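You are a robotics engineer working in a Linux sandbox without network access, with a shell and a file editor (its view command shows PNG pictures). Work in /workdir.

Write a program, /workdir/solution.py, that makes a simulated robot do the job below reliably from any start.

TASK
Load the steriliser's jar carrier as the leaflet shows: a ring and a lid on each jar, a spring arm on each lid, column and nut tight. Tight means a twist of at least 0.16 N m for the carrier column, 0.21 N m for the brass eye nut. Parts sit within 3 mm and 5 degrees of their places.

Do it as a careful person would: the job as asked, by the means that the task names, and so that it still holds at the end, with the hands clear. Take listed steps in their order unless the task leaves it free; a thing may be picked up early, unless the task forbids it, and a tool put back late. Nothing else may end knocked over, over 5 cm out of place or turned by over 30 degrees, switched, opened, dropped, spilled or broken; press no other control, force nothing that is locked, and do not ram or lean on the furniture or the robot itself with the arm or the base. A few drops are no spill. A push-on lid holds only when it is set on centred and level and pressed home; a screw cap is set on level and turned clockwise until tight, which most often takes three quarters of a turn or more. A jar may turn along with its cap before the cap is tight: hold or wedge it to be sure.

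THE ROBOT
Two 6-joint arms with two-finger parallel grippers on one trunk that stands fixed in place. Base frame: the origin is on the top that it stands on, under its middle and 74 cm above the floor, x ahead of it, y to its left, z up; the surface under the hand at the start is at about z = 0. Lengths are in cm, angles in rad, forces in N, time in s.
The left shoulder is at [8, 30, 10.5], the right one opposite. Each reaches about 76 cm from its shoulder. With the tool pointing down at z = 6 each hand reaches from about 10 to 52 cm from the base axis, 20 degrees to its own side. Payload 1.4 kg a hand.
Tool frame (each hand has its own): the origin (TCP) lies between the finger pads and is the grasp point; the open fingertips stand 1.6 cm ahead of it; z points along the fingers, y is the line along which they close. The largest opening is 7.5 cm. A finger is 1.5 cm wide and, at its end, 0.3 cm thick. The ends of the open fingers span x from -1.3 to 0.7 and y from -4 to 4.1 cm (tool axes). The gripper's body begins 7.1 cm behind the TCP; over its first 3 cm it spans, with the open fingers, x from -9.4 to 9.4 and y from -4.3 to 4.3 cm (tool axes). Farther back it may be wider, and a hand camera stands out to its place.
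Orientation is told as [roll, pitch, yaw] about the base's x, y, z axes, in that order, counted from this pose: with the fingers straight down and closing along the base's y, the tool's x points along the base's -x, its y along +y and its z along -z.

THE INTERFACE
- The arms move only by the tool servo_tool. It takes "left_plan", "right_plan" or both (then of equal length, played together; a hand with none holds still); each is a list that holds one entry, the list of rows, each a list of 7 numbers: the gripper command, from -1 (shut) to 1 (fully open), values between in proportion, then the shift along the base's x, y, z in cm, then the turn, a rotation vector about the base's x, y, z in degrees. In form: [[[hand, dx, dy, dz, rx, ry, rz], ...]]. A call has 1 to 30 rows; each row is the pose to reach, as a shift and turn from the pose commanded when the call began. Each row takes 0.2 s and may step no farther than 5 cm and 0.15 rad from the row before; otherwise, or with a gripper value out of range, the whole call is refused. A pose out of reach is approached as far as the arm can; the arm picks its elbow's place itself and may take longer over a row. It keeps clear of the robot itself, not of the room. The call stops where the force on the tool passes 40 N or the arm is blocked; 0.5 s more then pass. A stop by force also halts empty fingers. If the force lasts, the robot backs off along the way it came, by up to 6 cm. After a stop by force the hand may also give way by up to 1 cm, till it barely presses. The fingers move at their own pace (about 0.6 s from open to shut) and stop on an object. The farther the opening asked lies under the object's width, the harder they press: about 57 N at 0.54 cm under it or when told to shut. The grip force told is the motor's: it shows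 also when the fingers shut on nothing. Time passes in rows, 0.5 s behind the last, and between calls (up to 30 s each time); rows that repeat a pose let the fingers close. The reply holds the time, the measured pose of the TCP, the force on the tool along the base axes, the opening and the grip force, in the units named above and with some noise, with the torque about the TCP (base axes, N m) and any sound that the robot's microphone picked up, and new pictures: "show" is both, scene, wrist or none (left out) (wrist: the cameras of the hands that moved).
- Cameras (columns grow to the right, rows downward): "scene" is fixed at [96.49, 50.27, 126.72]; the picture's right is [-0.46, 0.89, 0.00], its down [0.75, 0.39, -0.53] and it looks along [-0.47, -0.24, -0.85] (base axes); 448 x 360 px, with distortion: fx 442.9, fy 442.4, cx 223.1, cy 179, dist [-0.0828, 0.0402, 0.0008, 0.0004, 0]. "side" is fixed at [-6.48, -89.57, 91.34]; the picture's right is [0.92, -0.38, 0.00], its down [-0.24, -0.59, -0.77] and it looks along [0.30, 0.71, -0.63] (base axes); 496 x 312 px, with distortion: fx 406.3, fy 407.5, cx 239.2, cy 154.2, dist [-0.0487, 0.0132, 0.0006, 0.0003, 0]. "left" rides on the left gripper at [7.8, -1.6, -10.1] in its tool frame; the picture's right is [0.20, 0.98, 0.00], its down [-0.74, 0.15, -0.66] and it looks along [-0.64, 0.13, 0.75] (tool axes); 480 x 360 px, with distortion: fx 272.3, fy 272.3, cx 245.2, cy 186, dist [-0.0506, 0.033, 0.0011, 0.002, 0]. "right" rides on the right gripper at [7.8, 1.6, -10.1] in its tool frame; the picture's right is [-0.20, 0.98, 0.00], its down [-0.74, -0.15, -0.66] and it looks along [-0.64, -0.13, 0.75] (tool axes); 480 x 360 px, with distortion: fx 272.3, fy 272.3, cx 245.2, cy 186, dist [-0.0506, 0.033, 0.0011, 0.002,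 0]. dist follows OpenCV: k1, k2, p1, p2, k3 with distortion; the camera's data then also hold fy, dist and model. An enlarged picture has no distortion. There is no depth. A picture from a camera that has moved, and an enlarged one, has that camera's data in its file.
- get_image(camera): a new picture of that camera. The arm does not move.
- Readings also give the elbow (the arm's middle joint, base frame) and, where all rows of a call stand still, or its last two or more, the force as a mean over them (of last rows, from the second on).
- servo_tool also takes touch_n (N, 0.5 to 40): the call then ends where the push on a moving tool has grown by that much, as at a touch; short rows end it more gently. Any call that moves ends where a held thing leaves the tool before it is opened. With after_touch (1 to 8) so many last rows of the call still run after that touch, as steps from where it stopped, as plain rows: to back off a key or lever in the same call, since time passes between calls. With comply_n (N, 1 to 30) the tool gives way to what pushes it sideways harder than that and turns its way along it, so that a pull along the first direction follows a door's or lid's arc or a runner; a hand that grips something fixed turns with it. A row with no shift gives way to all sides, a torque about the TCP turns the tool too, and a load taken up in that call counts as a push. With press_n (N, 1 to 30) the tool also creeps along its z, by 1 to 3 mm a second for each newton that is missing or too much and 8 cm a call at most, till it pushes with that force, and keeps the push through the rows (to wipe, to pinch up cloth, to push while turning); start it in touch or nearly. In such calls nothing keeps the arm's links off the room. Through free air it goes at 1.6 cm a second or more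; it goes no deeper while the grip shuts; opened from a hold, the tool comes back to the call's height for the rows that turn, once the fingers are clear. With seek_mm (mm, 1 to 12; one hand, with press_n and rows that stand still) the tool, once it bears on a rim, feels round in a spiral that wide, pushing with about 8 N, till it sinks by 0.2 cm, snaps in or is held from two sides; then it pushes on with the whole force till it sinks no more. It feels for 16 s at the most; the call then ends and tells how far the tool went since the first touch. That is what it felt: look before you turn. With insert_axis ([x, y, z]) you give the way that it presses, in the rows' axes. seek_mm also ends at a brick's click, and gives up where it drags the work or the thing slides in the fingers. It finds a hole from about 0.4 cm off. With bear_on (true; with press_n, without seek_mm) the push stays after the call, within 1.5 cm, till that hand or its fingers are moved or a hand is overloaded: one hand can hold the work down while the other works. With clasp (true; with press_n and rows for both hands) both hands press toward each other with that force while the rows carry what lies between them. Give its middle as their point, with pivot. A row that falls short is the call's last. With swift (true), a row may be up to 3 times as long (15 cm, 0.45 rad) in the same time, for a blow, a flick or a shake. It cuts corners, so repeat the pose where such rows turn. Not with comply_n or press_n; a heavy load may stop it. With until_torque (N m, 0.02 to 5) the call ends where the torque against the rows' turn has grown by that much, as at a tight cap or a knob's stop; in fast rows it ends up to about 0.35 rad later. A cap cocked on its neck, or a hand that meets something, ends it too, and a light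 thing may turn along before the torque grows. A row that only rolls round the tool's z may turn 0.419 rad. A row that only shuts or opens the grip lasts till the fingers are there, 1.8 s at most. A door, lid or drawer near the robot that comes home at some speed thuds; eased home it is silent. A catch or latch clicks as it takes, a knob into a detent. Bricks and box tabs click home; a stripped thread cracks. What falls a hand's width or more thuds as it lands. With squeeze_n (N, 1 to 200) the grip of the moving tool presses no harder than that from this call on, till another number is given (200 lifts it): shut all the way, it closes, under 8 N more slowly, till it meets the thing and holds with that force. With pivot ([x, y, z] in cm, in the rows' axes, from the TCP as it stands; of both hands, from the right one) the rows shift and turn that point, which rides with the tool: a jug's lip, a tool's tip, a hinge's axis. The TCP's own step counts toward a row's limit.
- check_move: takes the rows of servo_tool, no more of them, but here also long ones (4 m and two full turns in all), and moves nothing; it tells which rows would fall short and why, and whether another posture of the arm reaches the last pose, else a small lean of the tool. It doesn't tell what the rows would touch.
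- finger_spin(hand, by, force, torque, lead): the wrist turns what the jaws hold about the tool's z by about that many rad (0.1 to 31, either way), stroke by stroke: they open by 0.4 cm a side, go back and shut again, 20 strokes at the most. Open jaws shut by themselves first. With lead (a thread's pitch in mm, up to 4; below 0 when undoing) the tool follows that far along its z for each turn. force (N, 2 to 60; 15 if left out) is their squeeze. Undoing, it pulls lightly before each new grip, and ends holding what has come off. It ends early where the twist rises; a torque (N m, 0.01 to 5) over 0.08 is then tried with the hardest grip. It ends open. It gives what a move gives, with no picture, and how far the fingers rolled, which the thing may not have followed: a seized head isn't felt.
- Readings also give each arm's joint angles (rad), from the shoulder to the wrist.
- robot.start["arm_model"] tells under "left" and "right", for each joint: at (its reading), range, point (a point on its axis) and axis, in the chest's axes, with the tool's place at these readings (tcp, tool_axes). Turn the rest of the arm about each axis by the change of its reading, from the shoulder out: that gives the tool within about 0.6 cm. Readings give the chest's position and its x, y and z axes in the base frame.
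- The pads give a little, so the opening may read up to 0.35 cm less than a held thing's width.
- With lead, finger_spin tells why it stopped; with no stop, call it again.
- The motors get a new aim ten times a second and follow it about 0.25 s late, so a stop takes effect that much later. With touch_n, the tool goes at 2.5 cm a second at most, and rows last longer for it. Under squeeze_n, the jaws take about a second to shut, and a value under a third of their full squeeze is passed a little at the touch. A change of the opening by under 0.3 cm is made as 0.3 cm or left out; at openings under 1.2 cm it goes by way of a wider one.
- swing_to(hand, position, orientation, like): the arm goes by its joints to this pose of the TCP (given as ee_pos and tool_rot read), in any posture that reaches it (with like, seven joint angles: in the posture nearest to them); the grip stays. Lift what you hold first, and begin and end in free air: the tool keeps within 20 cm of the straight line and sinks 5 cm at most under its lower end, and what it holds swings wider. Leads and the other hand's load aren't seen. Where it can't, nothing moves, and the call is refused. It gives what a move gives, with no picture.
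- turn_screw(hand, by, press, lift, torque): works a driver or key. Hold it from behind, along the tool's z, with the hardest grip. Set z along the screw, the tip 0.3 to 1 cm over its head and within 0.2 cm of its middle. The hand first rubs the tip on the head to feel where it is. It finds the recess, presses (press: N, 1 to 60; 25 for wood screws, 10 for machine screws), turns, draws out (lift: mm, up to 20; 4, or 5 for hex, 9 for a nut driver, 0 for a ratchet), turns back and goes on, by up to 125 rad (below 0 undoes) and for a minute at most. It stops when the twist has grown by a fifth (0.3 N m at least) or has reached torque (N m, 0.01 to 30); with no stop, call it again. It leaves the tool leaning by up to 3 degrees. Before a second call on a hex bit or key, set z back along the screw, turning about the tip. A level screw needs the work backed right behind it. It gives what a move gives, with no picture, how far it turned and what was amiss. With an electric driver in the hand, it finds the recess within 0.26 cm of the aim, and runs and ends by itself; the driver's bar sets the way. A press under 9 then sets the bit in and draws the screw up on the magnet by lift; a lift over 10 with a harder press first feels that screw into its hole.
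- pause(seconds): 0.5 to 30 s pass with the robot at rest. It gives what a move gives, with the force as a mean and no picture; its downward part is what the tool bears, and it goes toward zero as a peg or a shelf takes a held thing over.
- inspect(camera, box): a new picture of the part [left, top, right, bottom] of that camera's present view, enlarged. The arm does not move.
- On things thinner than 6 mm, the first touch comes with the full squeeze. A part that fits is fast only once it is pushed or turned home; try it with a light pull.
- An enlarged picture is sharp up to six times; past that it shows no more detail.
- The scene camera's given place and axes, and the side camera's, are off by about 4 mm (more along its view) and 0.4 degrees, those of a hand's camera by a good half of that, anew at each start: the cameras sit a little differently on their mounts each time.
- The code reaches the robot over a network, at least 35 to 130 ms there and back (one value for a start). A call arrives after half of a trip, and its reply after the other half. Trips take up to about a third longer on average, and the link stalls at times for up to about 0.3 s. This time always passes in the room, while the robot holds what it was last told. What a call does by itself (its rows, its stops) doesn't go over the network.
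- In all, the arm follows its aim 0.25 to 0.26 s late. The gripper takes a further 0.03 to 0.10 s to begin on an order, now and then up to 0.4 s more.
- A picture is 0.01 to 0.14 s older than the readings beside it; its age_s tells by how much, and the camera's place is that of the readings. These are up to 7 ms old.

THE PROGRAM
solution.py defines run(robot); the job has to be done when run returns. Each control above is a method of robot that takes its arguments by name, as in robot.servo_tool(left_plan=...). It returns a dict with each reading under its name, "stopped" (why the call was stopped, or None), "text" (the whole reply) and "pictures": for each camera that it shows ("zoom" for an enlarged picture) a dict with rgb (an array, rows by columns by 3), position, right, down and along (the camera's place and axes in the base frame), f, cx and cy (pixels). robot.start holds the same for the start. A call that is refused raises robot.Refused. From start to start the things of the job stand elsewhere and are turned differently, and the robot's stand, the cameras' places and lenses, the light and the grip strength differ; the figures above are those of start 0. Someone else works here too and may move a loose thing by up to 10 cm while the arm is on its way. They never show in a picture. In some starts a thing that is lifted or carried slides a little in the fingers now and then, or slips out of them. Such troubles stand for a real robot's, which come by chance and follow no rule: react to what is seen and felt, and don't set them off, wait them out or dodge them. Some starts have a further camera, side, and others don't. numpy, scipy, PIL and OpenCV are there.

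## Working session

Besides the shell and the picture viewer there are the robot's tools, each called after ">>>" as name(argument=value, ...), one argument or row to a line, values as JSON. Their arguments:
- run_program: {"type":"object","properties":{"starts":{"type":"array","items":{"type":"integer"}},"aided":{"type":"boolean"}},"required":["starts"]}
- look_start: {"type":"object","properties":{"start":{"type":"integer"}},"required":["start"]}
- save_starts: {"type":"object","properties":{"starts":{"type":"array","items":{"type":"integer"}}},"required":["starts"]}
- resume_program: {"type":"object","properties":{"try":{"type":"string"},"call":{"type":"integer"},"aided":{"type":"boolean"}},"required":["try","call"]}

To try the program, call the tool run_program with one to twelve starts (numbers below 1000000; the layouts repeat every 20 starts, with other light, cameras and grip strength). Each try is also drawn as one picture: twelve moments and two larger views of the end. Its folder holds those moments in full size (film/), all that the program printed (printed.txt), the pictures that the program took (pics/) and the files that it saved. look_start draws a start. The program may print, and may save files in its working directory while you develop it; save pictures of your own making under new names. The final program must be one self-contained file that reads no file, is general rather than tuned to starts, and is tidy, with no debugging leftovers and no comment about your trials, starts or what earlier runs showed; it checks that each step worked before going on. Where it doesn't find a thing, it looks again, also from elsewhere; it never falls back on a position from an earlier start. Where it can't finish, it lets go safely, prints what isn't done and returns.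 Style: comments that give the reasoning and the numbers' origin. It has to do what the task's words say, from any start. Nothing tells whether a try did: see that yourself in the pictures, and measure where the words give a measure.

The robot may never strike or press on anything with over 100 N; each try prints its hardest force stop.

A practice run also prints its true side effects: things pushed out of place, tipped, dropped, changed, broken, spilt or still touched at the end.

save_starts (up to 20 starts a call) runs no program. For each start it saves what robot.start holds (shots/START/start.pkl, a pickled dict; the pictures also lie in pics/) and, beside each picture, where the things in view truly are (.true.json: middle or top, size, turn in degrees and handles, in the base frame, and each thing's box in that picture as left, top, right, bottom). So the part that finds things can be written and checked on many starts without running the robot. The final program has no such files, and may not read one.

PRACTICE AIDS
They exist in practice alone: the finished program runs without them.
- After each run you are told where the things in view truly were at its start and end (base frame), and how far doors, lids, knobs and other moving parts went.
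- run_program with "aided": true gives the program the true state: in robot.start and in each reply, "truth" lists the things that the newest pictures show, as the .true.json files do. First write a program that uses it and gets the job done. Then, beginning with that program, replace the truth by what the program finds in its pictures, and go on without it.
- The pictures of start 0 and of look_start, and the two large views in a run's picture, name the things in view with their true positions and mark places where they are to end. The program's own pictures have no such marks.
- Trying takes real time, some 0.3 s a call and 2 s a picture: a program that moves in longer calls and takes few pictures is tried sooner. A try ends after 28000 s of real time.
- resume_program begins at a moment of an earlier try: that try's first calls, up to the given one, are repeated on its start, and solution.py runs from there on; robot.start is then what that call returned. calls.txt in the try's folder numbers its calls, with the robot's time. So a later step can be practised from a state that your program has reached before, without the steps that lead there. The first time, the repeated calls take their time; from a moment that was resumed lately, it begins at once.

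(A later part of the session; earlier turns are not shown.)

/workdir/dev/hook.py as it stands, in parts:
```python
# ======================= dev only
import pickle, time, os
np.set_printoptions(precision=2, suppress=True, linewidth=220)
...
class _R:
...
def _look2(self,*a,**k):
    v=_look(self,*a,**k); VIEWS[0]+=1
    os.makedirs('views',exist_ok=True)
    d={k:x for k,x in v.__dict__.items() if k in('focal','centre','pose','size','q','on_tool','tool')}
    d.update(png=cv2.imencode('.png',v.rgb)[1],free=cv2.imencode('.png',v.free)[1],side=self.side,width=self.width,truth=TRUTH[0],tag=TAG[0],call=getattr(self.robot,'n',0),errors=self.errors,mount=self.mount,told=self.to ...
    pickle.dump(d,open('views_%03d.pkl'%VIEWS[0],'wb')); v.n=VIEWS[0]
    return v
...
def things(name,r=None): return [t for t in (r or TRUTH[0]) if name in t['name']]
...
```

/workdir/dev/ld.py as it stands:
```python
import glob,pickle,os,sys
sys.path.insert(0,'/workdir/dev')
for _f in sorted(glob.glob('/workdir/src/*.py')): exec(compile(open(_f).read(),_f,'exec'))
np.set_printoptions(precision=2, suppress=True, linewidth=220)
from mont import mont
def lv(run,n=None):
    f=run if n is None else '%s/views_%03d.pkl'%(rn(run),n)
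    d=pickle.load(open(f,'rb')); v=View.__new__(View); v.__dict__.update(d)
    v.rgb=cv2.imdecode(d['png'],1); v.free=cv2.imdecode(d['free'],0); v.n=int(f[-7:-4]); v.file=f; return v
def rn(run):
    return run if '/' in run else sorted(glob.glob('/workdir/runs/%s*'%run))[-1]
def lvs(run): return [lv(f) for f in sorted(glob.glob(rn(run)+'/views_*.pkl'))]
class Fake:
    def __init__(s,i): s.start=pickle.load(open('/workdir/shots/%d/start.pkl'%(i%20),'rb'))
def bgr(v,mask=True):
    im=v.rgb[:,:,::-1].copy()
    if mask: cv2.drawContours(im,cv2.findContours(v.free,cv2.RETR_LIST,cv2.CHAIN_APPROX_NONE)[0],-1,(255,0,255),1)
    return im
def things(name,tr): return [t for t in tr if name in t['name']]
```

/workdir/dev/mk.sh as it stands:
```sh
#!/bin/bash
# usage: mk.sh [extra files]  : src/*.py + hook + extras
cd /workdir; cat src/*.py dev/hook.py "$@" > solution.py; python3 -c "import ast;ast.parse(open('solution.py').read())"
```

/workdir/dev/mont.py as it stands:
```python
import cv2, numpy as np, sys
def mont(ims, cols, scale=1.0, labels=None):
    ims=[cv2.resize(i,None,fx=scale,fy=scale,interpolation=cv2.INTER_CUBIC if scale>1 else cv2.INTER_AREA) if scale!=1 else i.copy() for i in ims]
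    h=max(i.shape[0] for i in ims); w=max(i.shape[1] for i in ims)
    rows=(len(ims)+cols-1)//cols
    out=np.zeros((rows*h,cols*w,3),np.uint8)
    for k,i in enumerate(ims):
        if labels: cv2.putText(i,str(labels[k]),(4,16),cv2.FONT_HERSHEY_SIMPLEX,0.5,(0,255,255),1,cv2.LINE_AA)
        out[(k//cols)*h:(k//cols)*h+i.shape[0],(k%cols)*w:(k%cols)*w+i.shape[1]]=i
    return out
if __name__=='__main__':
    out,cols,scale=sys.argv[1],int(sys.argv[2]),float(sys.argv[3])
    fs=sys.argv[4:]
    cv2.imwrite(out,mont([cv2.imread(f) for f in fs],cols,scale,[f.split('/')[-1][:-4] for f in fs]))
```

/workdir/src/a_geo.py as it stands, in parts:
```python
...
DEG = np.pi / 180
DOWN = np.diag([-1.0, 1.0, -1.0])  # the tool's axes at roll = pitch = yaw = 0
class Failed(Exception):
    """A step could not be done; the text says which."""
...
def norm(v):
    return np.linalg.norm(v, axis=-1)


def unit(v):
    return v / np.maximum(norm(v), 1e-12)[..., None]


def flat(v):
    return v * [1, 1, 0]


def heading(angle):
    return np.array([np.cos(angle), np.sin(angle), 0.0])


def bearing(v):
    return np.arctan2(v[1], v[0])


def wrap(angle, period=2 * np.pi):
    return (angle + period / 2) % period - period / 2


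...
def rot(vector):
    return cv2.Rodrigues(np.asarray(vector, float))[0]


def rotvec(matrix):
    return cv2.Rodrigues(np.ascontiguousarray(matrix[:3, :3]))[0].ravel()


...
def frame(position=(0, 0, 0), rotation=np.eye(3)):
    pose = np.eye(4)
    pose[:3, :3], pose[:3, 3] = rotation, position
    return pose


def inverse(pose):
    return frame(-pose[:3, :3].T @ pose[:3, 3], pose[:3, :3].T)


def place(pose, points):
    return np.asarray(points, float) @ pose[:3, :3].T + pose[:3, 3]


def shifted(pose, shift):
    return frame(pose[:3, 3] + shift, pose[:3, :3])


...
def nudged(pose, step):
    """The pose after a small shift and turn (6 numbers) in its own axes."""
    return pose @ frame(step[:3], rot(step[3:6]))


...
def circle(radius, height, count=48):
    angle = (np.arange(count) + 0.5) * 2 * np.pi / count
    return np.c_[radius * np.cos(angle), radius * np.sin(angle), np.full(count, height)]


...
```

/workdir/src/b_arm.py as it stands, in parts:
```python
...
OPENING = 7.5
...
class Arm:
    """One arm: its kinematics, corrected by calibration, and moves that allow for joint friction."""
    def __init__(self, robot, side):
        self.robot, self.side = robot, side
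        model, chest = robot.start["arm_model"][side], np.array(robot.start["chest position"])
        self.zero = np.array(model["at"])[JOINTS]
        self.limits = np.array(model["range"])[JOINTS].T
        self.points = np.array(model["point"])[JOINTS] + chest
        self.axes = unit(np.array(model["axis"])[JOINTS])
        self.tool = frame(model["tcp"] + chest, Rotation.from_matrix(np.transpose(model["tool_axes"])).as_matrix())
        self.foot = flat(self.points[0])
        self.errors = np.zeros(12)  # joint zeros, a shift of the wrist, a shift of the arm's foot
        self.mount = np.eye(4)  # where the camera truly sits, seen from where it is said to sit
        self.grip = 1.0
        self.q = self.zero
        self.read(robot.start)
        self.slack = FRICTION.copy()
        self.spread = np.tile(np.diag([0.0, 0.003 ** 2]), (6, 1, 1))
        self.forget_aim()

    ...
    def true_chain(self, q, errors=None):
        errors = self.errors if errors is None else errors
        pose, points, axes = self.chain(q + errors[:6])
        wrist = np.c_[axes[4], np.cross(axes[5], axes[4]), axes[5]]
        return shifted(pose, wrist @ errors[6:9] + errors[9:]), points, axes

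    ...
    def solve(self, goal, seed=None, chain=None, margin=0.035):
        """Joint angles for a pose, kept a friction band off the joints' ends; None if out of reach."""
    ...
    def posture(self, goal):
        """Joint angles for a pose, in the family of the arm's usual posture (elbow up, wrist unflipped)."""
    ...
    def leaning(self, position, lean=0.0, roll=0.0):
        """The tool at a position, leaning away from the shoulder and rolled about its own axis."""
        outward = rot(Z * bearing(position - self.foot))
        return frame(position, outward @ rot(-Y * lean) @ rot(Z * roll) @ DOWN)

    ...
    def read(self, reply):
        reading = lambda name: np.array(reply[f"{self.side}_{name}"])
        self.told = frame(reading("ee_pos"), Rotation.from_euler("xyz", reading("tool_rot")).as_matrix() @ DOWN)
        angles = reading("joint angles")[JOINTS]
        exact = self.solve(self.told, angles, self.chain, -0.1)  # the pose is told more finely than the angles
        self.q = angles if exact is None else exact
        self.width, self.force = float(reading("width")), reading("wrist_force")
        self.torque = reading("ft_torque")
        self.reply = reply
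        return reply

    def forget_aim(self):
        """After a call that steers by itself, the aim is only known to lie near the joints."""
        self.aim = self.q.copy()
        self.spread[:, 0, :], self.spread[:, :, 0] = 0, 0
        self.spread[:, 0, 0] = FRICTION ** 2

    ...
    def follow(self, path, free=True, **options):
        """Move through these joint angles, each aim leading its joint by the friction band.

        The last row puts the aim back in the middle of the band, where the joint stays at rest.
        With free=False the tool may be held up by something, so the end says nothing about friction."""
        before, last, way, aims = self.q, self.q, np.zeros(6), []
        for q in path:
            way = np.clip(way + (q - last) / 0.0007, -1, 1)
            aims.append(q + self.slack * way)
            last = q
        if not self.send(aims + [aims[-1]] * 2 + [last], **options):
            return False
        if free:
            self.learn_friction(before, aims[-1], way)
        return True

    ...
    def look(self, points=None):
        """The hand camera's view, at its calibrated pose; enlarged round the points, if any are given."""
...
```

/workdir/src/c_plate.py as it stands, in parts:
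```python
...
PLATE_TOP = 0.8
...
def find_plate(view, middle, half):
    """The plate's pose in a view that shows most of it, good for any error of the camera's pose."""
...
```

View /workdir/v/m.png

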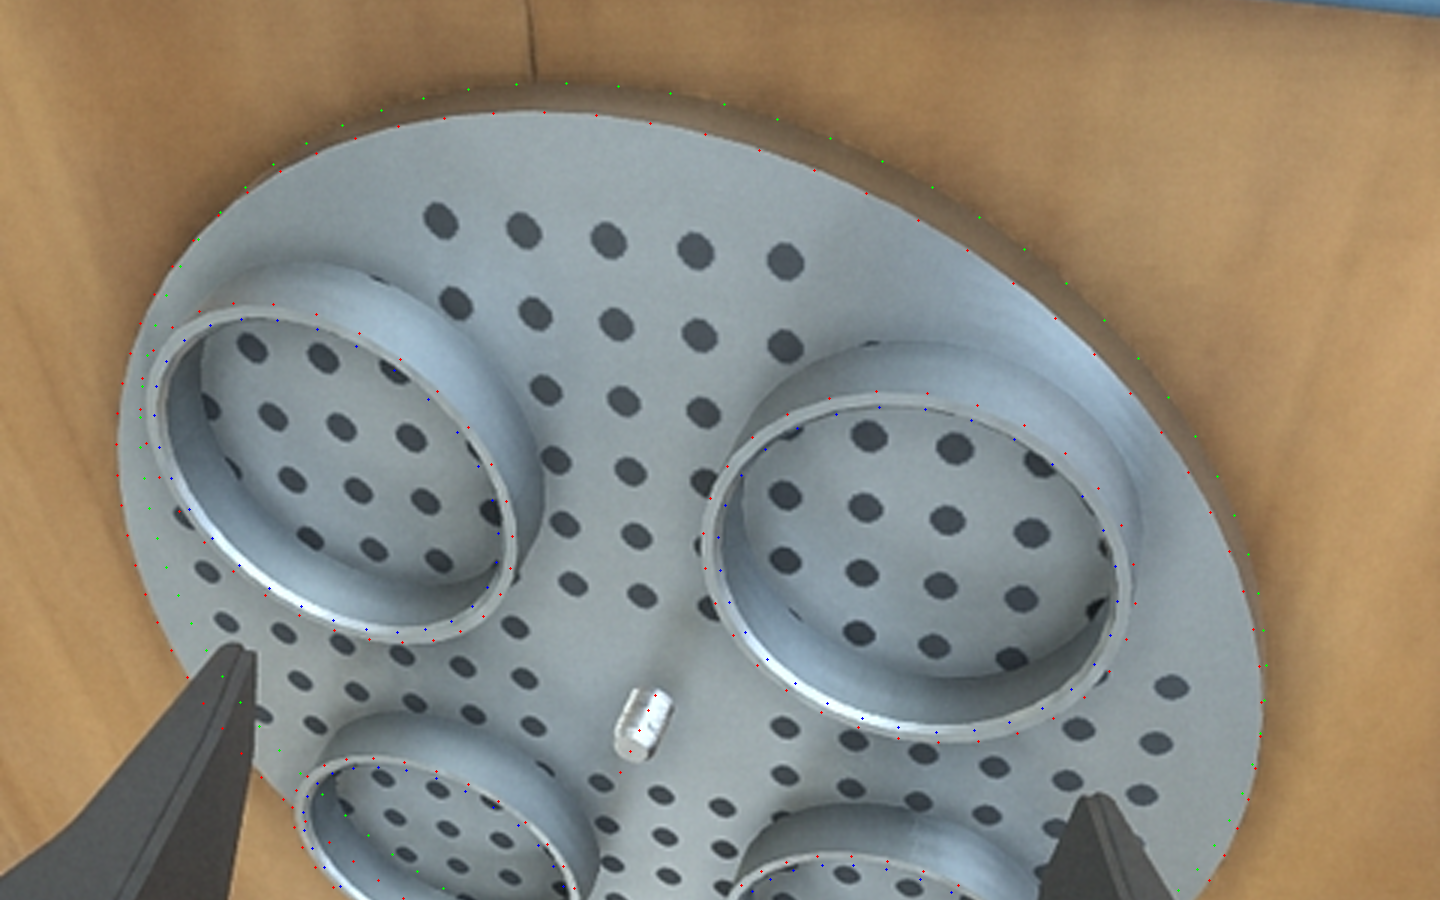

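```bash
cd /workdir
cat > src/e_parts.py <<'EOF'


# ---------------------------------------------------------------- the parts

class Part:
    """A thing on the table. Its pose has the origin in the middle of its foot and z along its axis."""
    radius = height = 0.0

    def __init__(self, pose):
        self.pose = pose

    @property
    def middle(self):
        return place(self.pose, Z * self.height / 2)

    @property
    def axis(self):
        return self.pose[:3, 2]

    @property
    def hull(self):
        return np.r_[circle(self.radius, 0, 12), circle(self.radius, self.height, 12)]

    def distance(self, points):
        local = place(inverse(self.pose), points)
        beyond = np.stack([norm(local[..., :2]) - self.radius,
                           np.abs(local[..., 2] - self.height / 2) - self.height / 2], -1)
        return norm(np.maximum(beyond, 0)) + np.minimum(beyond.max(-1), 0)


class Plate(Part):
    name, radius, height = "carrier base", 10.0, 2.0


class Jar(Part):
    name, radius, height = "jar", 2.7, 7.0


class Ring(Part):
    name, radius, height = "ring", 2.8, 0.3


class Lid(Part):
    name, radius, height = "lid", 2.7, 1.3


class Spring(Part):
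    name, radius, height = "spring", 7.45, 1.4


class Column(Part):
    name, radius, height = "column", 1.45, 10.6


class Nut(Part):
    name, radius, height = "eye nut", 1.45, 4.4
EOF
cat > src/g_room.py <<'EOF'


# ---------------------------------------------------------------- getting about

MAT_TOP = 0.8
TALLEST = 8.5  # a jar that stands askew on a mat
# The hand behind the fingers as balls (x, y, z, radius) in the tool's axes: the bar that spans
# 9.4 cm to either side, the body, the camera of either hand, and the wrist's motors.
HAND = np.array([[x, 0, -8.6, 1.5] for x in np.linspace(-7.9, 7.9, 9)]
                + [[x, y, -8.6, 1.6] for x in (-1.5, 1.5) for y in (-5, -2.7, 2.7, 5)]
                + [[7.8, -1.6, -10.6, 1.8], [7.8, 1.6, -10.6, 1.8], [0, 0, -11.5, 4.0], [0, 0, -16.7, 4.0]])
# One finger likewise, y counted from its inner face.
FINGER_BALLS = np.array([[x, 0.2, z, 0.25] for x in (-0.8, 0.45) for z in (1.35, 0.4, -0.6)]
                        + [[-0.4, 0.7, -2.2, 0.9], [-0.7, 1.1, -4.0, 1.3], [-1.0, 1.3, -6.0, 1.6]])


def finger_balls(width):
    one = FINGER_BALLS + [0, width / 2, 0, 0]
    return np.r_[one, one * [1, -1, 1, 1]]


class Room:
    """What is known to stand on the table, and ways for the arms that keep clear of it."""

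    def __init__(self):
        self.parts = []
        self.floor = TALLEST  # until the table has been surveyed, anything may stand anywhere

    def clearance(self, poses, balls, skip=(), floor=None):
        """For each pose of the tool, the least gap between these balls and the table or a part."""
        points = np.einsum("pij,bj->pbi", np.array(poses)[:, :3], np.c_[balls[:, :3], np.ones(len(balls))])
        gaps = [points[..., 2] - (self.floor if floor is None else floor)]
        gaps += [part.distance(points) for part in self.parts if part not in skip]
        return (np.min(gaps, 0) - balls[:, 3]).min(1)

    @staticmethod
    def raised(arm, q, height):
        """Joint angles with the TCP at least this high, drawn in or leaning outward as far as it takes."""
        pose = arm.true_chain(q)[0]
        if pose[2, 3] >= height:
            return q
        outward = unit(flat(pose[:3, 3] - arm.foot))
        for lean, inward in sorted(itertools.product(range(0, 36, 5), (0, 2, 4, 7, 10)), key=lambda c: c[0] + 2 * c[1]):
            goal = frame(flat(pose[:3, 3]) + Z * height - outward * inward,
                         rot(np.cross(outward, Z) * lean * DEG) @ pose[:3, :3])
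            found = arm.solve(goal, q)
            if found is not None:
                return found
        return None

    def travel(self, arm, goal):
        """Go to these joint angles by the lowest way that leaves 2 cm to everything."""
        balls = np.r_[HAND, finger_balls(arm.width)]
        if arm.held:
            balls = np.r_[balls, np.c_[place(arm.hold, arm.held.hull), np.full(len(arm.held.hull), 0.3)]]
        best = None
        for height in (0, 8, 11, 14, 17, 20, 23):
            stops = [arm.q, self.raised(arm, arm.q, height), self.raised(arm, goal, height), goal]
            if any(q is None for q in stops):
                continue
            path = [a + (b - a) * share for a, b in zip(stops, stops[1:]) if np.any(a != b)
                    for share in np.linspace(0, 1, int(np.abs(b - a) @ [12, 10, 8, 5, 4, 4]) + 2)[1:]] or [goal]
            poses = np.array([arm.true_chain(q)[0] for q in [arm.q] + path])
            gaps = self.clearance(poses, balls, [arm.held])
            # Next to either end the way needs no more room than that end has.
            needed = np.minimum(2.0, np.minimum(*(gaps[end] + 0.3 * norm(poses[:, :3, 3] - poses[end, :3, 3])
                                                  for end in (0, -1))))
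            spare = (gaps - needed).min()
            if best is None or spare > best[0]:
                best = spare, path
            if spare > -0.1:
                break
        if best[0] < -1.2:
            raise Failed(f"there is no clear way for the {arm.side} arm")
        for _ in range(3):
            arm.follow(best[1])
            if np.abs(arm.q - goal).max() < 0.06:
                return
            rest = np.argmin([norm(q - arm.q) for q in best[1]])
            best = best[0], best[1][rest:]
        raise Failed(f"the {arm.side} arm was held up on its way")
EOF
cat > src/d_calibrate.py <<'EOF'


def calibrate(arm, views, plate=None):
    """Fit the arm's errors and its camera's mount to views of the plate; gives its pose and the misfit (cm).

    Each view carries the camera's pose among the plate's holes, which owes nothing to the readings.
    A given plate pose is kept, which puts both arms into one frame."""
    # What to expect, from the data sheet: joint zeros, wrist, foot, camera mount, and the plate's place.
    expected = np.r_[[0.04] * 6, [0.15] * 3, [0.4] * 3, [0.2] * 3, [0.005] * 3,
                     [5, 5, 0.3] if plate is None else [1e-3, 1e-3, 1e-5]]
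    if plate is None:
        plate = frame(flat(views[0].plate[:3, 3]), rot(Z * bearing(views[0].plate[:3, 0])))
    measured = [inverse(same_way(view.plate, plate)) @ view.pose for view in views]

    def unpack(scaled):
        values = scaled * expected
        return values[:12], nudged(np.eye(4), values[12:18]), nudged(plate, [*values[18:20], 0, 0, 0, values[20]])

    def misfit(scaled):
        errors, mount, where = unpack(scaled)
        rows = []
        for view, camera in zip(views, measured):
            tool = arm.true_chain(view.q, errors)[0]
            seen = where @ camera @ inverse(view.on_tool @ mount)
            rows += [(tool[:3, 3] - seen[:3, 3]) / 0.06, rotvec(tool @ inverse(seen)) / (0.2 * DEG)]
        return np.r_[np.ravel(rows), scaled]

    fit = least_squares(misfit, np.zeros(len(expected)), max_nfev=15)
    arm.errors, arm.mount, where = unpack(fit.x)
    return where, 0.06 * np.sqrt(np.mean(fit.fun[:-len(expected)] ** 2))


def same_way(pose, like):
    """The pose of a thing with four equal sides, counted from the side that is nearest to another pose's."""
    quarters = round(wrap(bearing(like[:3, 0]) - bearing(pose[:3, 0])) / (np.pi / 2))
    return pose @ frame(rotation=rot(Z * quarters * np.pi / 2))
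EOF
cat > src/h_job.py <<'EOF'


# ---------------------------------------------------------------- the job

class Job:
    def __init__(self, robot):
        self.robot, self.room = robot, Room()
        self.left, self.right = Arm(robot, "left"), Arm(robot, "right")
        self.plate = None

    def go(self, arm, pose):
        q = arm.posture(pose)
        if q is None:
            raise Failed(f"the {arm.side} arm cannot reach {pose[:3, 3].round()}")
        self.room.travel(arm, q)

    def overlook(self, arm, direction, reach=24.0, height=20.0, lean=15 * DEG, roll=0.0):
        self.go(arm, arm.leaning(arm.foot + reach * heading(direction) + Z * height, lean, roll))

    def park(self, arm):
        self.overlook(arm, np.sign(arm.foot[1]) * 65 * DEG)

    # -- calibration

    def spot_plate(self):
        """Look round with the left hand till the plate is found; gives its rough middle."""
        for reach, direction in itertools.product((20, 32), (-20, 15, -50, 45)):
            self.overlook(self.left, direction * DEG, reach, 17 if reach < 25 else 15, 8 * DEG)
            found = find_plate(self.left.look(), self.left.tip + 10 * heading(direction * DEG), 26)
            if found is not None:
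                return flat(found[:3, 3])
        raise Failed("the carrier base was not found")

    def calibration_postures(self, arm, middle, count):
        """Postures that show the plate and differ as much as they can, in an order that makes short ways."""
        draw, found = np.random.default_rng(0), []
        eye = inverse(arm.pose) @ arm.camera
        outward = rot(Z * bearing(middle - arm.foot))
        for _ in range(1500):
            lean, side, roll, distance = draw.uniform([-15, -35, -112, 24], [35, 35, 112, 42])
            tool = outward @ rot(-Y * lean * DEG) @ rot(X * side * DEG) @ rot(Z * roll * DEG) @ DOWN
            sight = tool @ eye[:3, :3] @ unit(np.array([0, -0.25, 1]))  # above the fingertips
            pose = frame(middle - distance * sight - tool @ eye[:3, 3], tool)
            # The leaflet stands beyond the plate; near the foot the hand would meet its own arm.
            reach = norm(flat(place(pose, HAND[:, :3]) - arm.foot))
            if (sight[2] < -0.6 and 13 < reach.min() and reach.max() < max(42, norm(middle - arm.foot) - 8)
                    and self.room.clearance([pose], np.r_[HAND, finger_balls(OPENING)])[0] > 2):
                q = arm.posture(pose)
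                found += [] if q is None else [q]
            if len(found) > 6 * count:
                break
        chosen = found[:1]
        while len(chosen) < min(count, len(found)):
            chosen.append(max(found, key=lambda q: norm(np.array(chosen) - q).min()))
        return sorted(chosen, key=lambda q: q[5])

    def plate_views(self, arm, middle, count):
        views = []
        for q in self.calibration_postures(arm, middle, count):
            self.room.travel(arm, q)
            view = arm.look(middle + circle(Plate.radius + 1, PLATE_TOP))
            view.plate = find_plate(view, middle, 15)
            views += [] if view.plate is None else [view]
        return views

    def calibrate_arms(self):
        """Learn from pictures of the plate where the hands truly are; again if it was moved meanwhile."""
        for _ in range(3):
            views = self.plate_views(self.left, self.spot_plate(), 12)
            if len(views) >= 7:
                pose, misfit = calibrate(self.left, views)
                print(f"left arm calibrated on {len(views)} views, misfit {10 * misfit:.2f} mm")
                if misfit < 0.1:
                    break
        else:
            raise Failed("the left arm could not be calibrated")
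        self.plate = Plate(pose)
        self.park(self.left)
        views = self.plate_views(self.right, pose[:3, 3], 8)
        misfit = calibrate(self.right, views, pose)[1]
        print(f"right arm calibrated on {len(views)} views, misfit {10 * misfit:.2f} mm")
EOF
python3 - <<'EOF'
import re
s=open('/workdir/src/b_arm.py').read()
s=s.replace("""        self.grip = 1.0
""","""        self.grip = 1.0
        self.held, self.hold = None, None  # the part in the fingers, and its pose in the tool's axes
""")
s=s.replace("""        if free:
            self.learn_friction""","""        if np.abs(self.q - last).max() > 0.06:  # the robot ended the call early
            self.forget_aim()
            return False
        if free:
            self.learn_friction""")
open('/workdir/src/b_arm.py','w').write(s)
s=open('/workdir/dev/hook.py').read()
s=s.replace("""            return r
        return g""","""            if k=='servo_tool' and re.search('short|reach|itself|clear',r['text']): print('   [call %d text: %s]'%(s.n,r['text'][:200].replace('\\n',' ')))
            return r
        return g""").replace("import pickle, time, os","import pickle, time, os, re")
s=s.replace("os.makedirs('views',exist_ok=True)\n    ","")
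s+='''
KINDS={'base':Plate,'cherry':Jar,'jar ring':Ring,'jar lid':Lid,'spring':Spring,'column':Column,'nut':Nut}
def true_frame(job,T):
    """base frame -> calibrated frame, through the plate"""
    b=things('base',T)[0]; P=frame([*b['centre'][:2],0],rot(Z*b['yaw']*DEG))
    return same_way(job.plate.pose,P)@inverse(P)
'''
open('/workdir/dev/hook.py','w').write(s)
EOF
cat > dev/e5.py <<'EOF'
def run(robot):
    robot=_R(robot); T=TRUTH[0]=robot.start['truth']
    job=Job(robot); TAG[0]='cal'; job.calibrate_arms(); L,Rr=job.left,job.right
    print('err',L.errors,Rr.errors,'calls',robot.n,'clock',Rr.reply['clock'])
    W=true_frame(job,T); pickle.dump(dict(W=W,T=T,plate=job.plate.pose),open('W.pkl','wb'))
    job.park(Rr); TAG[0]='survey'
    for d in (-40,0,40,75,100):
        job.overlook(L,d*DEG,22,17,5*DEG); L.look()
    for d,roll in ((60,-90),(40,90)):
        job.overlook(L,d*DEG,18,16,0,roll*DEG); L.look()
    def tour(a,ts):
        for t in ts:
            c=place(W,np.array(t['centre'])); r=norm(flat(c-a.foot)); TAG[0]=t['name']; n=0
            for roll in ((0,70,-70) if 'col' in t['name'] or 'nut' in t['name'] else (0,np.random.choice([-70,70]))):
                for lean in (0,10,20,30,40):
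                    p=a.leaning(c,lean*DEG,roll*DEG); h=max(8,(10.5-c[2])/np.cos(lean*DEG)) if a is L else 6
                    p=shifted(p,-p[:3,2]*h); q=a.posture(p)
                    if q is not None and norm(flat(place(p,HAND[:,:3])-a.foot)).min()>8: break
                else: continue
                try: job.room.travel(a,q)
                except Failed as e: print(e); continue
                v=a.look(c+np.r_[circle(1,0,8),[Z,-Z]]*(max(t['size'])*0.5+1.5)); n+=1
            if n==0: print('no view',t['name'],r)
    tour(L,sorted([t for t in T if any(k in t['name'] for k in('cherry','col','spring'))],key=lambda t:-bearing(np.array(t['centre'])-L.foot)))
    job.park(L); job.room.floor=3; TAG[0]='survey'
    for d in (55,25,0):
        job.overlook(Rr,d*DEG,24,17,5*DEG); Rr.look()
    tour(Rr,sorted([t for t in T if any(k in t['name'] for k in('jar ring','jar lid','nut'))],key=lambda t:bearing(np.array(t['centre'])-Rr.foot)))
EOF
dev/mk.sh dev/e5.py
```

```text
(no output)
```

>>> run_program(
  starts=[5,12],
  aided=true,
)

```text
start 5: the program crashed; ended at 80 s after 38 calls; force stops 0; side effects: none; picture: runs/008_start5/film.png
truly, at the start (base frame, cm): round carrier base middle [27.5, 29.6, 1.0], turned -89.0 degrees; small cherry jar middle [1.1, 64.2, 3.5], turned -106.0 degrees; rubber jar ring middle [21.7, 12.7, 1.8], turned -91.0 degrees; glass jar lid middle [28.7, 1.3, 1.5], turned -180.0 degrees; small cherry jar middle [12.6, 62.6, 3.5], turned 12.0 degrees; rubber jar ring middle [21.5, 3.2, 1.8], turned -91.0 degrees; glass jar lid middle [34.2, -10.4, 1.5], turned 144.0 degrees; small cherry jar middle [30.8, 70.5, 4.3], turned -90.0 degrees; rubber jar ring middle [21.4, -6.3, 1.8], turned -91.0 degrees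; glass jar lid middle [39.7, 12.4, 1.5], turned -91.0 degrees; small cherry jar middle [39.8, 70.5, 4.3], turned -90.0 degrees; rubber jar ring middle [30.7, 12.5, 1.8], turned -91.0 degrees; glass jar lid middle [45.3, -3.9, 1.2], turned 73.0 degrees; four-armed lid spring middle [33.6, 46.5, 1.5], turned 75.0 degrees; carrier column middle [12.8, 49.5, 1.4], turned 91.0 degrees; brass eye nut middle [38.2, -3.6, 2.2], turned 24.0 degrees
truly, at the end (base frame, cm): round carrier base middle [27.5, 29.6, 1.0], turned -89.0 degrees; small cherry jar middle [1.1, 64.2, 3.5], turned -106.0 degrees; rubber jar ring middle [21.7, 12.7, 1.8], turned -91.0 degrees; glass jar lid middle [28.7, 1.3, 1.5], turned -180.0 degrees; small cherry jar middle [12.6, 62.6, 3.5], turned 12.0 degrees; rubber jar ring middle [21.5, 3.2, 1.8], turned -91.0 degrees; glass jar lid middle [34.2, -10.4, 1.5], turned 144.0 degrees; small cherry jar middle [30.8, 70.5, 4.3], turned -90.0 degrees; rubber jar ring middle [21.4, -6.3, 1.8], turned -91.0 degrees; glass jar lid middle [39.7, 12.4, 1.5], turned -91.0 degrees; small cherry jar middle [39.8, 70.5, 4.3], turned -90.0 degrees; rubber jar ring middle [30.7, 12.5, 1.8], turned -91.0 degrees; glass jar lid middle [45.3, -3.9, 1.2], turned 73.0 degrees; four-armed lid spring middle [33.6, 46.5, 1.5], turned 75.0 degrees; carrier column middle [12.8, 49.5, 1.4], turned 91.0 degrees; brass eye nut middle [38.2, -3.6, 2.2], turned 24.0 degrees
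left arm calibrated on 12 views, misfit 0.31 mm
   [call 36 text: clock: 77.8 left_ee_pos: [15.2, 50.7, 19.83] left_tool_rot: [0.033, -0.195, 1.161] left_wrist_force: [0.2, 1.1, 1.1] left_ft_torque: [-0.04, 0.0, -0.01] left_width: 7.49 left_finger_force: 0.1 left_jo]
   [call 37 text: clock: 78.8 left_ee_pos: [15.2, 50.7, 19.83] left_tool_rot: [0.033, -0.195, 1.161] left_wrist_force: [0.1, 1.0, 0.9] left_ft_torque: [-0.03, 0.01, -0.05] left_width: 7.49 left_finger_force: 0.2 left_j]
   [call 38 text: clock: 79.6 left_ee_pos: [15.2, 50.7, 19.83] left_tool_rot: [0.033, -0.195, 1.161] left_wrist_force: [0.7, 1.2, 1.0] left_ft_torque: [-0.03, -0.03, -0.04] left_width: 7.49 left_finger_force: 0.1 left_]
Traceback (most recent call last):
  File "solution.py", line 773, in run
    job=Job(robot); TAG[0]='cal'; job.calibrate_arms(); L,Rr=job.left,job.right
                                  ~~~~~~~~~~~~~~~~~~^^
  File "solution.py", line 726, in calibrate_arms
    views = self.plate_views(self.right, pose[:3, 3], 8)
  File "solution.py", line 707, in plate_views
    self.room.travel(arm, q)
    ~~~~~~~~~~~~~~~~^^^^^^^^
  File "solution.py", line 647, in travel
    raise Failed(f"the {arm.side} arm was held up on its way")
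<run_path>.Failed: the right arm was held up on its way

start 12: the program ran to its end; ended at 339 s after 133 calls; force stops 0; side effects: none; picture: runs/008_start12/film.png
truly, at the start (base frame, cm): round carrier base middle [33.2, 11.3, 1.0], turned -87.0 degrees; small cherry jar middle [27.8, 56.1, 4.3], turned -91.0 degrees; rubber jar ring middle [26.8, -6.0, 1.8], turned -90.0 degrees; glass jar lid middle [35.8, -15.5, 1.5], turned -90.0 degrees; small cherry jar middle [18.1, 42.3, 3.5], turned -173.0 degrees; rubber jar ring middle [26.8, -15.5, 1.8], turned -90.0 degrees; glass jar lid middle [35.3, -28.2, 1.5], turned -139.0 degrees; small cherry jar middle [36.8, 56.0, 4.3], turned -91.0 degrees; rubber jar ring middle [26.8, -25.0, 1.8], turned -90.0 degrees; glass jar lid middle [45.8, -3.9, 1.5], turned 79.0 degrees; small cherry jar middle [47.1, 61.4, 4.1], turned -99.0 degrees; rubber jar ring middle [35.8, -6.0, 1.8], turned -90.0 degrees; glass jar lid middle [46.8, -18.5, 1.5], turned 127.0 degrees; four-armed lid spring middle [39.1, 35.6, 1.5], turned -50.0 degrees; carrier column middle [23.2, 32.5, 2.1], turned 74.0 degrees; brass eye nut middle [47.3, -30.2, 2.2], turned -46.0 degrees
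truly, at the end (base frame, cm): round carrier base middle [33.2, 11.3, 1.0], turned -87.0 degrees; small cherry jar middle [27.8, 56.1, 4.3], turned -91.0 degrees; rubber jar ring middle [26.8, -6.0, 1.8], turned -90.0 degrees; glass jar lid middle [35.8, -15.5, 1.5], turned -90.0 degrees; small cherry jar middle [18.1, 42.3, 3.5], turned -173.0 degrees; rubber jar ring middle [26.8, -15.5, 1.8], turned -90.0 degrees; glass jar lid middle [35.3, -28.2, 1.5], turned -139.0 degrees; small cherry jar middle [36.8, 56.0, 4.3], turned -91.0 degrees; rubber jar ring middle [26.8, -25.0, 1.8], turned -90.0 degrees; glass jar lid middle [45.8, -3.9, 1.5], turned 79.0 degrees; small cherry jar middle [47.1, 61.4, 4.1], turned -99.0 degrees; rubber jar ring middle [35.8, -6.0, 1.8], turned -90.0 degrees; glass jar lid middle [46.8, -18.5, 1.5], turned 127.0 degrees; four-armed lid spring middle [39.1, 35.6, 1.5], turned -50.0 degrees; carrier column middle [23.2, 32.5, 2.1], turned 74.0 degrees; brass eye nut middle [47.3, -30.2, 2.2], turned -46.0 degrees
left arm calibrated on 12 views, misfit 0.53 mm
right arm calibrated on 8 views, misfit 0.46 mm
err [ 0.    0.01 -0.01  0.03  0.05  0.02 -0.03 -0.35  0.13  0.01 -0.01 -0.46] [-0.01  0.02 -0.   -0.01 -0.   -0.06  0.04  0.47 -0.06 -0.81  0.17  0.14] calls 44 clock 117.9
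```

```bash
cd /workdir && python3 - <<'EOF'
exec(open('/workdir/dev/ld.py').read())
vs=lvs('008_start12'); print([(v.n,v.side[0],v.tag[:6]) for v in vs if v.tag!='cal'])
s=[v for v in vs if v.tag=='survey']
cv2.imwrite('v/m.png',mont([bgr(v) for v in s],4,0.8,[v.n for v in s]))
s=[v for v in vs if v.tag not in('survey','cal')]
cv2.imwrite('v/m2.png',mont([bgr(v,0) for v in s],6,0.6,[v.n for v in s]))
EOF
sed -i "s/r\['text'\]\[:200\]/r['text'].split('chest axes')[-1][50:500]/" dev/hook.py; grep -n "^3[3-8] " runs/008_start5/calls.txt
```

```text
[(22, 'l', 'survey'), (23, 'l', 'survey'), (24, 'l', 'survey'), (25, 'l', 'survey'), (26, 'l', 'survey'), (27, 'l', 'survey'), (28, 'l', 'survey'), (29, 'l', 'small '), (30, 'l', 'small '), (31, 'l', 'small '), (32, 'l', 'small '), (33, 'l', 'small '), (34, 'l', 'small '), (35, 'l', 'small '), (36, 'l', 'small '), (37, 'l', 'four-a'), (38, 'l', 'four-a'), (39, 'l', 'carrie'), (40, 'l', 'carrie'), (41, 'l', 'carrie'), (42, 'r', 'survey'), (43, 'r', 'survey'), (44, 'r', 'survey'), (45, 'r', 'brass '), (46, 'r', 'brass '), (47, 'r', 'brass '), (48, 'r', 'glass '), (49, 'r', 'glass '), (50, 'r', 'rubber'), (51, 'r', 'rubber'), (52, 'r', 'glass '), (53, 'r', 'glass '), (54, 'r', 'glass '), (55, 'r', 'glass '), (56, 'r', 'glass '), (57, 'r', 'glass '), (58, 'r', 'rubber'), (59, 'r', 'rubber'), (60, 'r', 'rubber'), (61, 'r', 'rubber'), (62, 'r', 'rubber'), (63, 'r', 'rubber')]
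33:33 71.5 s inspect
34:34 75.5 s servo_tool
35:35 75.7 s inspect
36:36 77.8 s servo_tool
37:37 78.8 s servo_tool
38:38 79.6 s servo_tool
```

View /workdir/v/m.png

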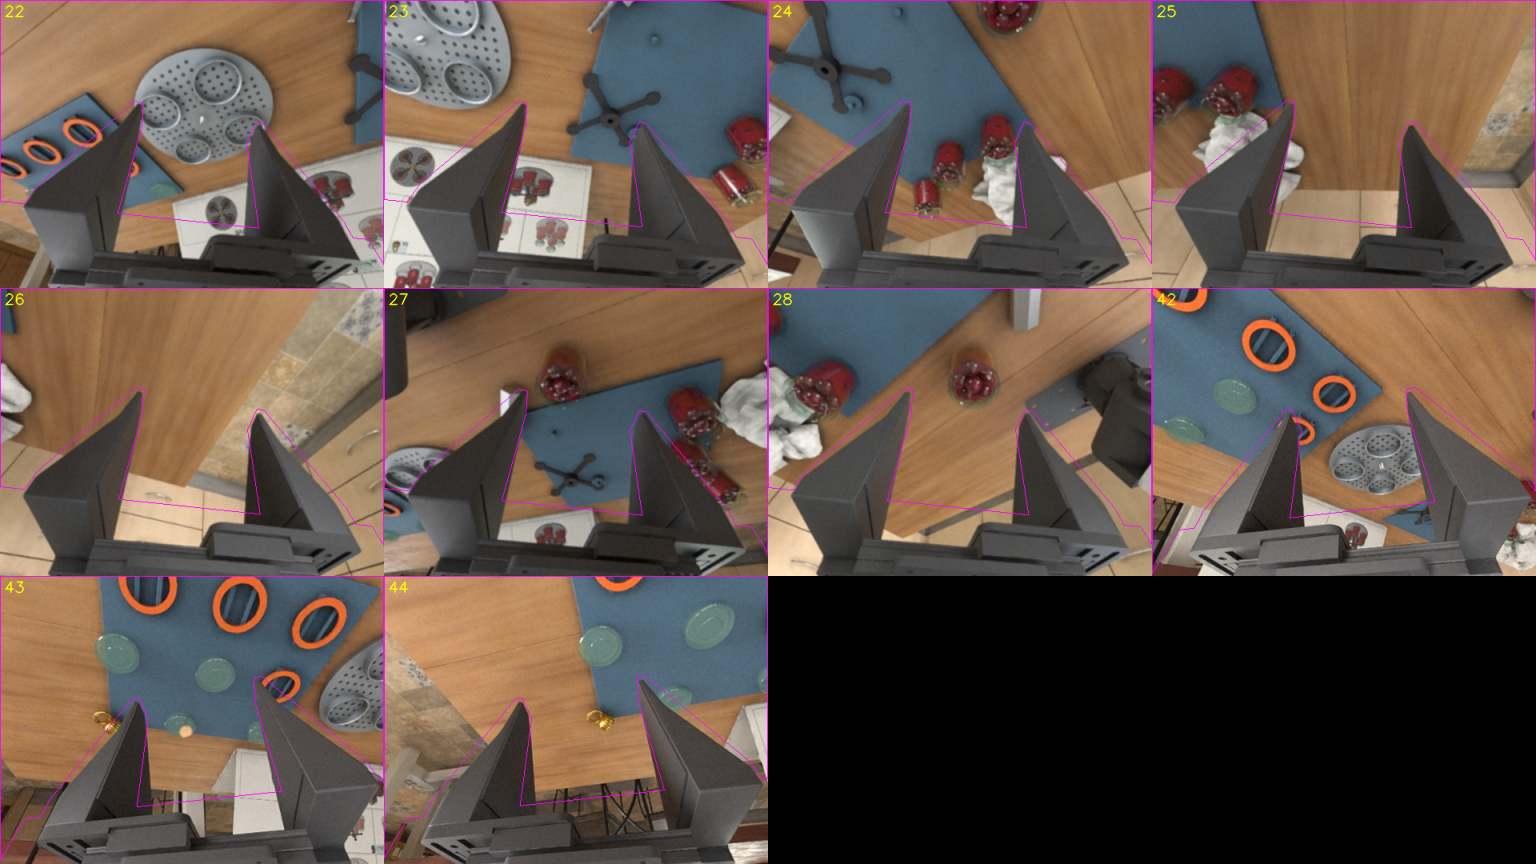

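View /workdir/v/m2.png

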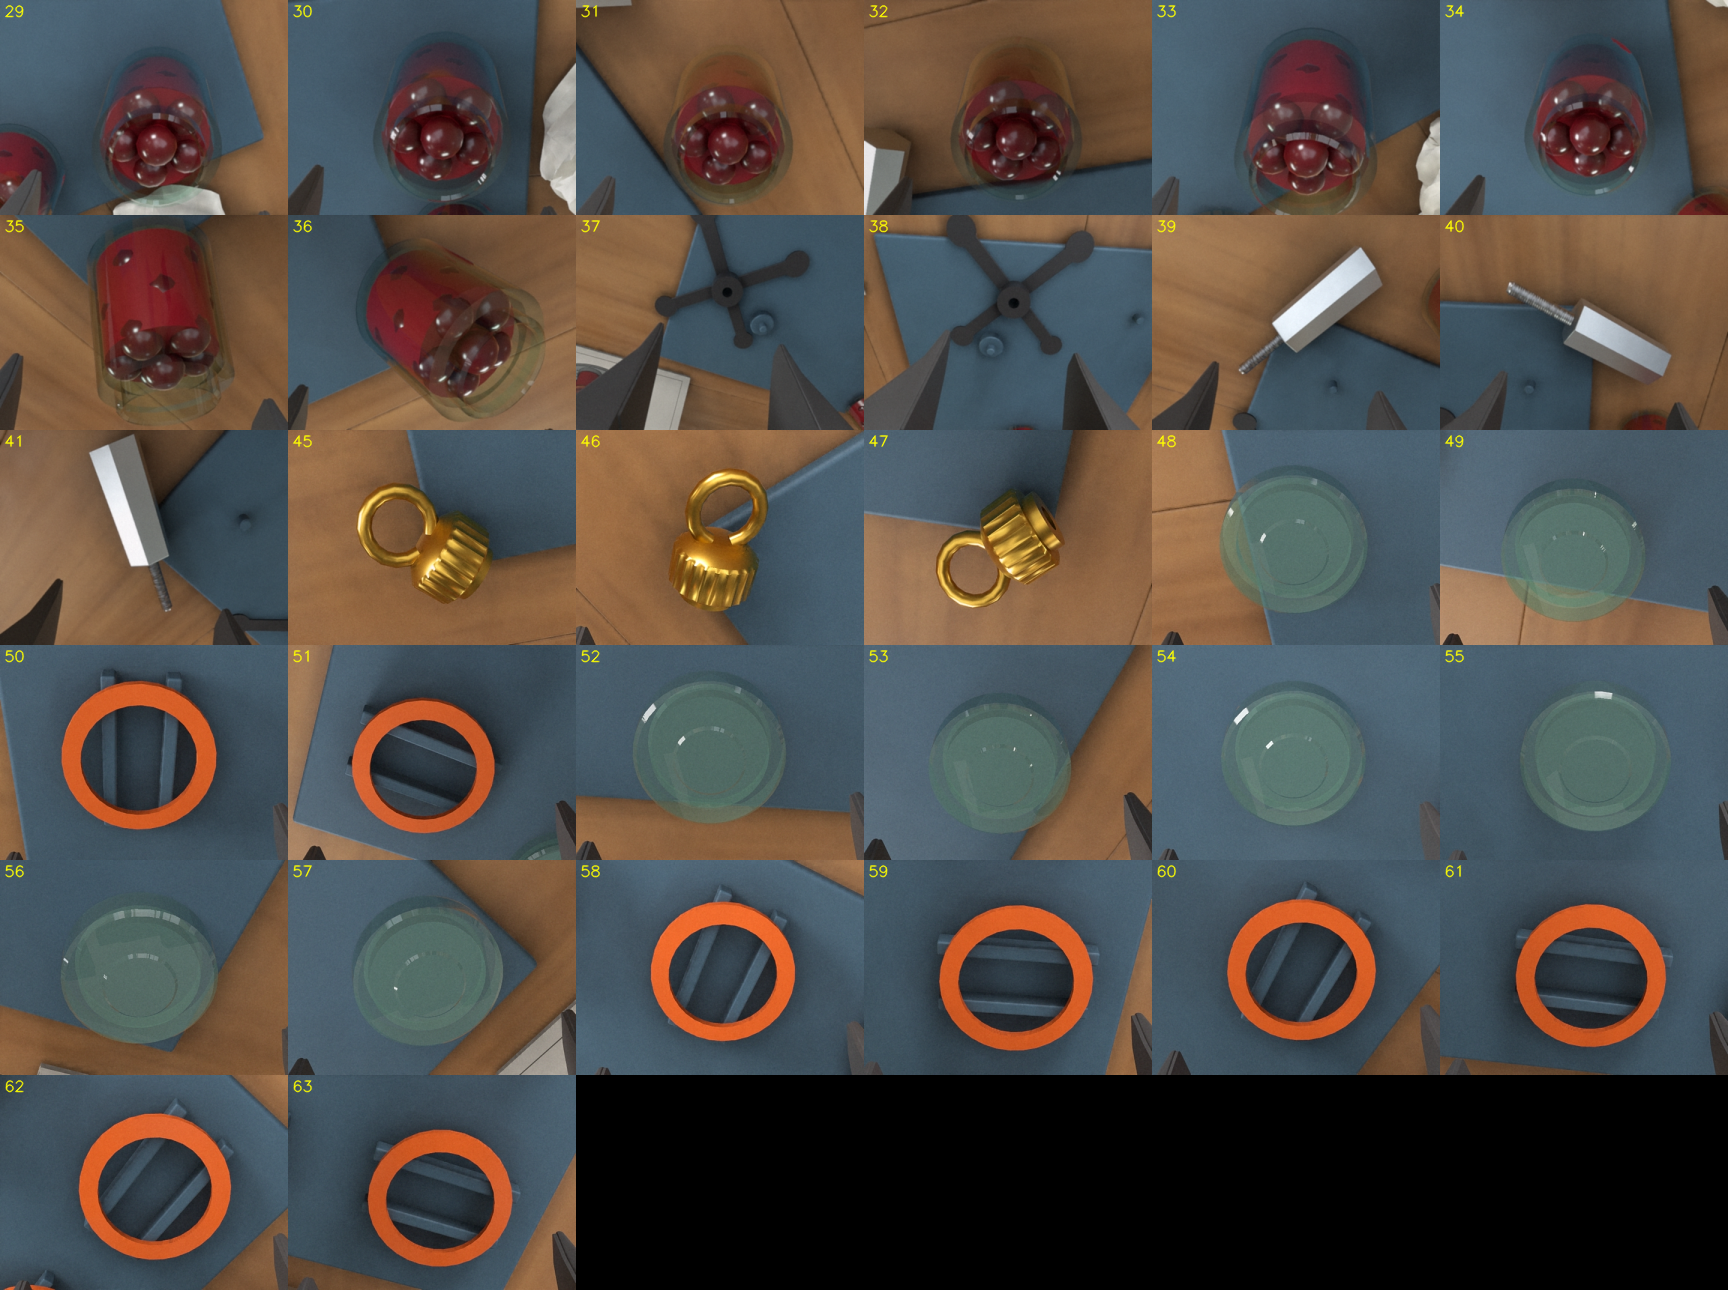

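```bash
cd /workdir && python3 - <<'EOF'
exec(open('/workdir/dev/ld.py').read())
def enh(im):
    f=im.astype(np.float32); b=cv2.GaussianBlur(f,(0,0),15); return np.clip(128+(cv2.GaussianBlur(f,(0,0),.7)-b)*3.5+(b-128)*.6,0,255).astype(np.uint8)
s=[lv('008_start12',n) for n in (33,35,32,56,54,47)]
cv2.imwrite('v/m.png',mont([enh(bgr(v,0))[:,50:430] for v in s],3,1.5,[v.n for v in s]))
EOF
```

```text
(no output)
```

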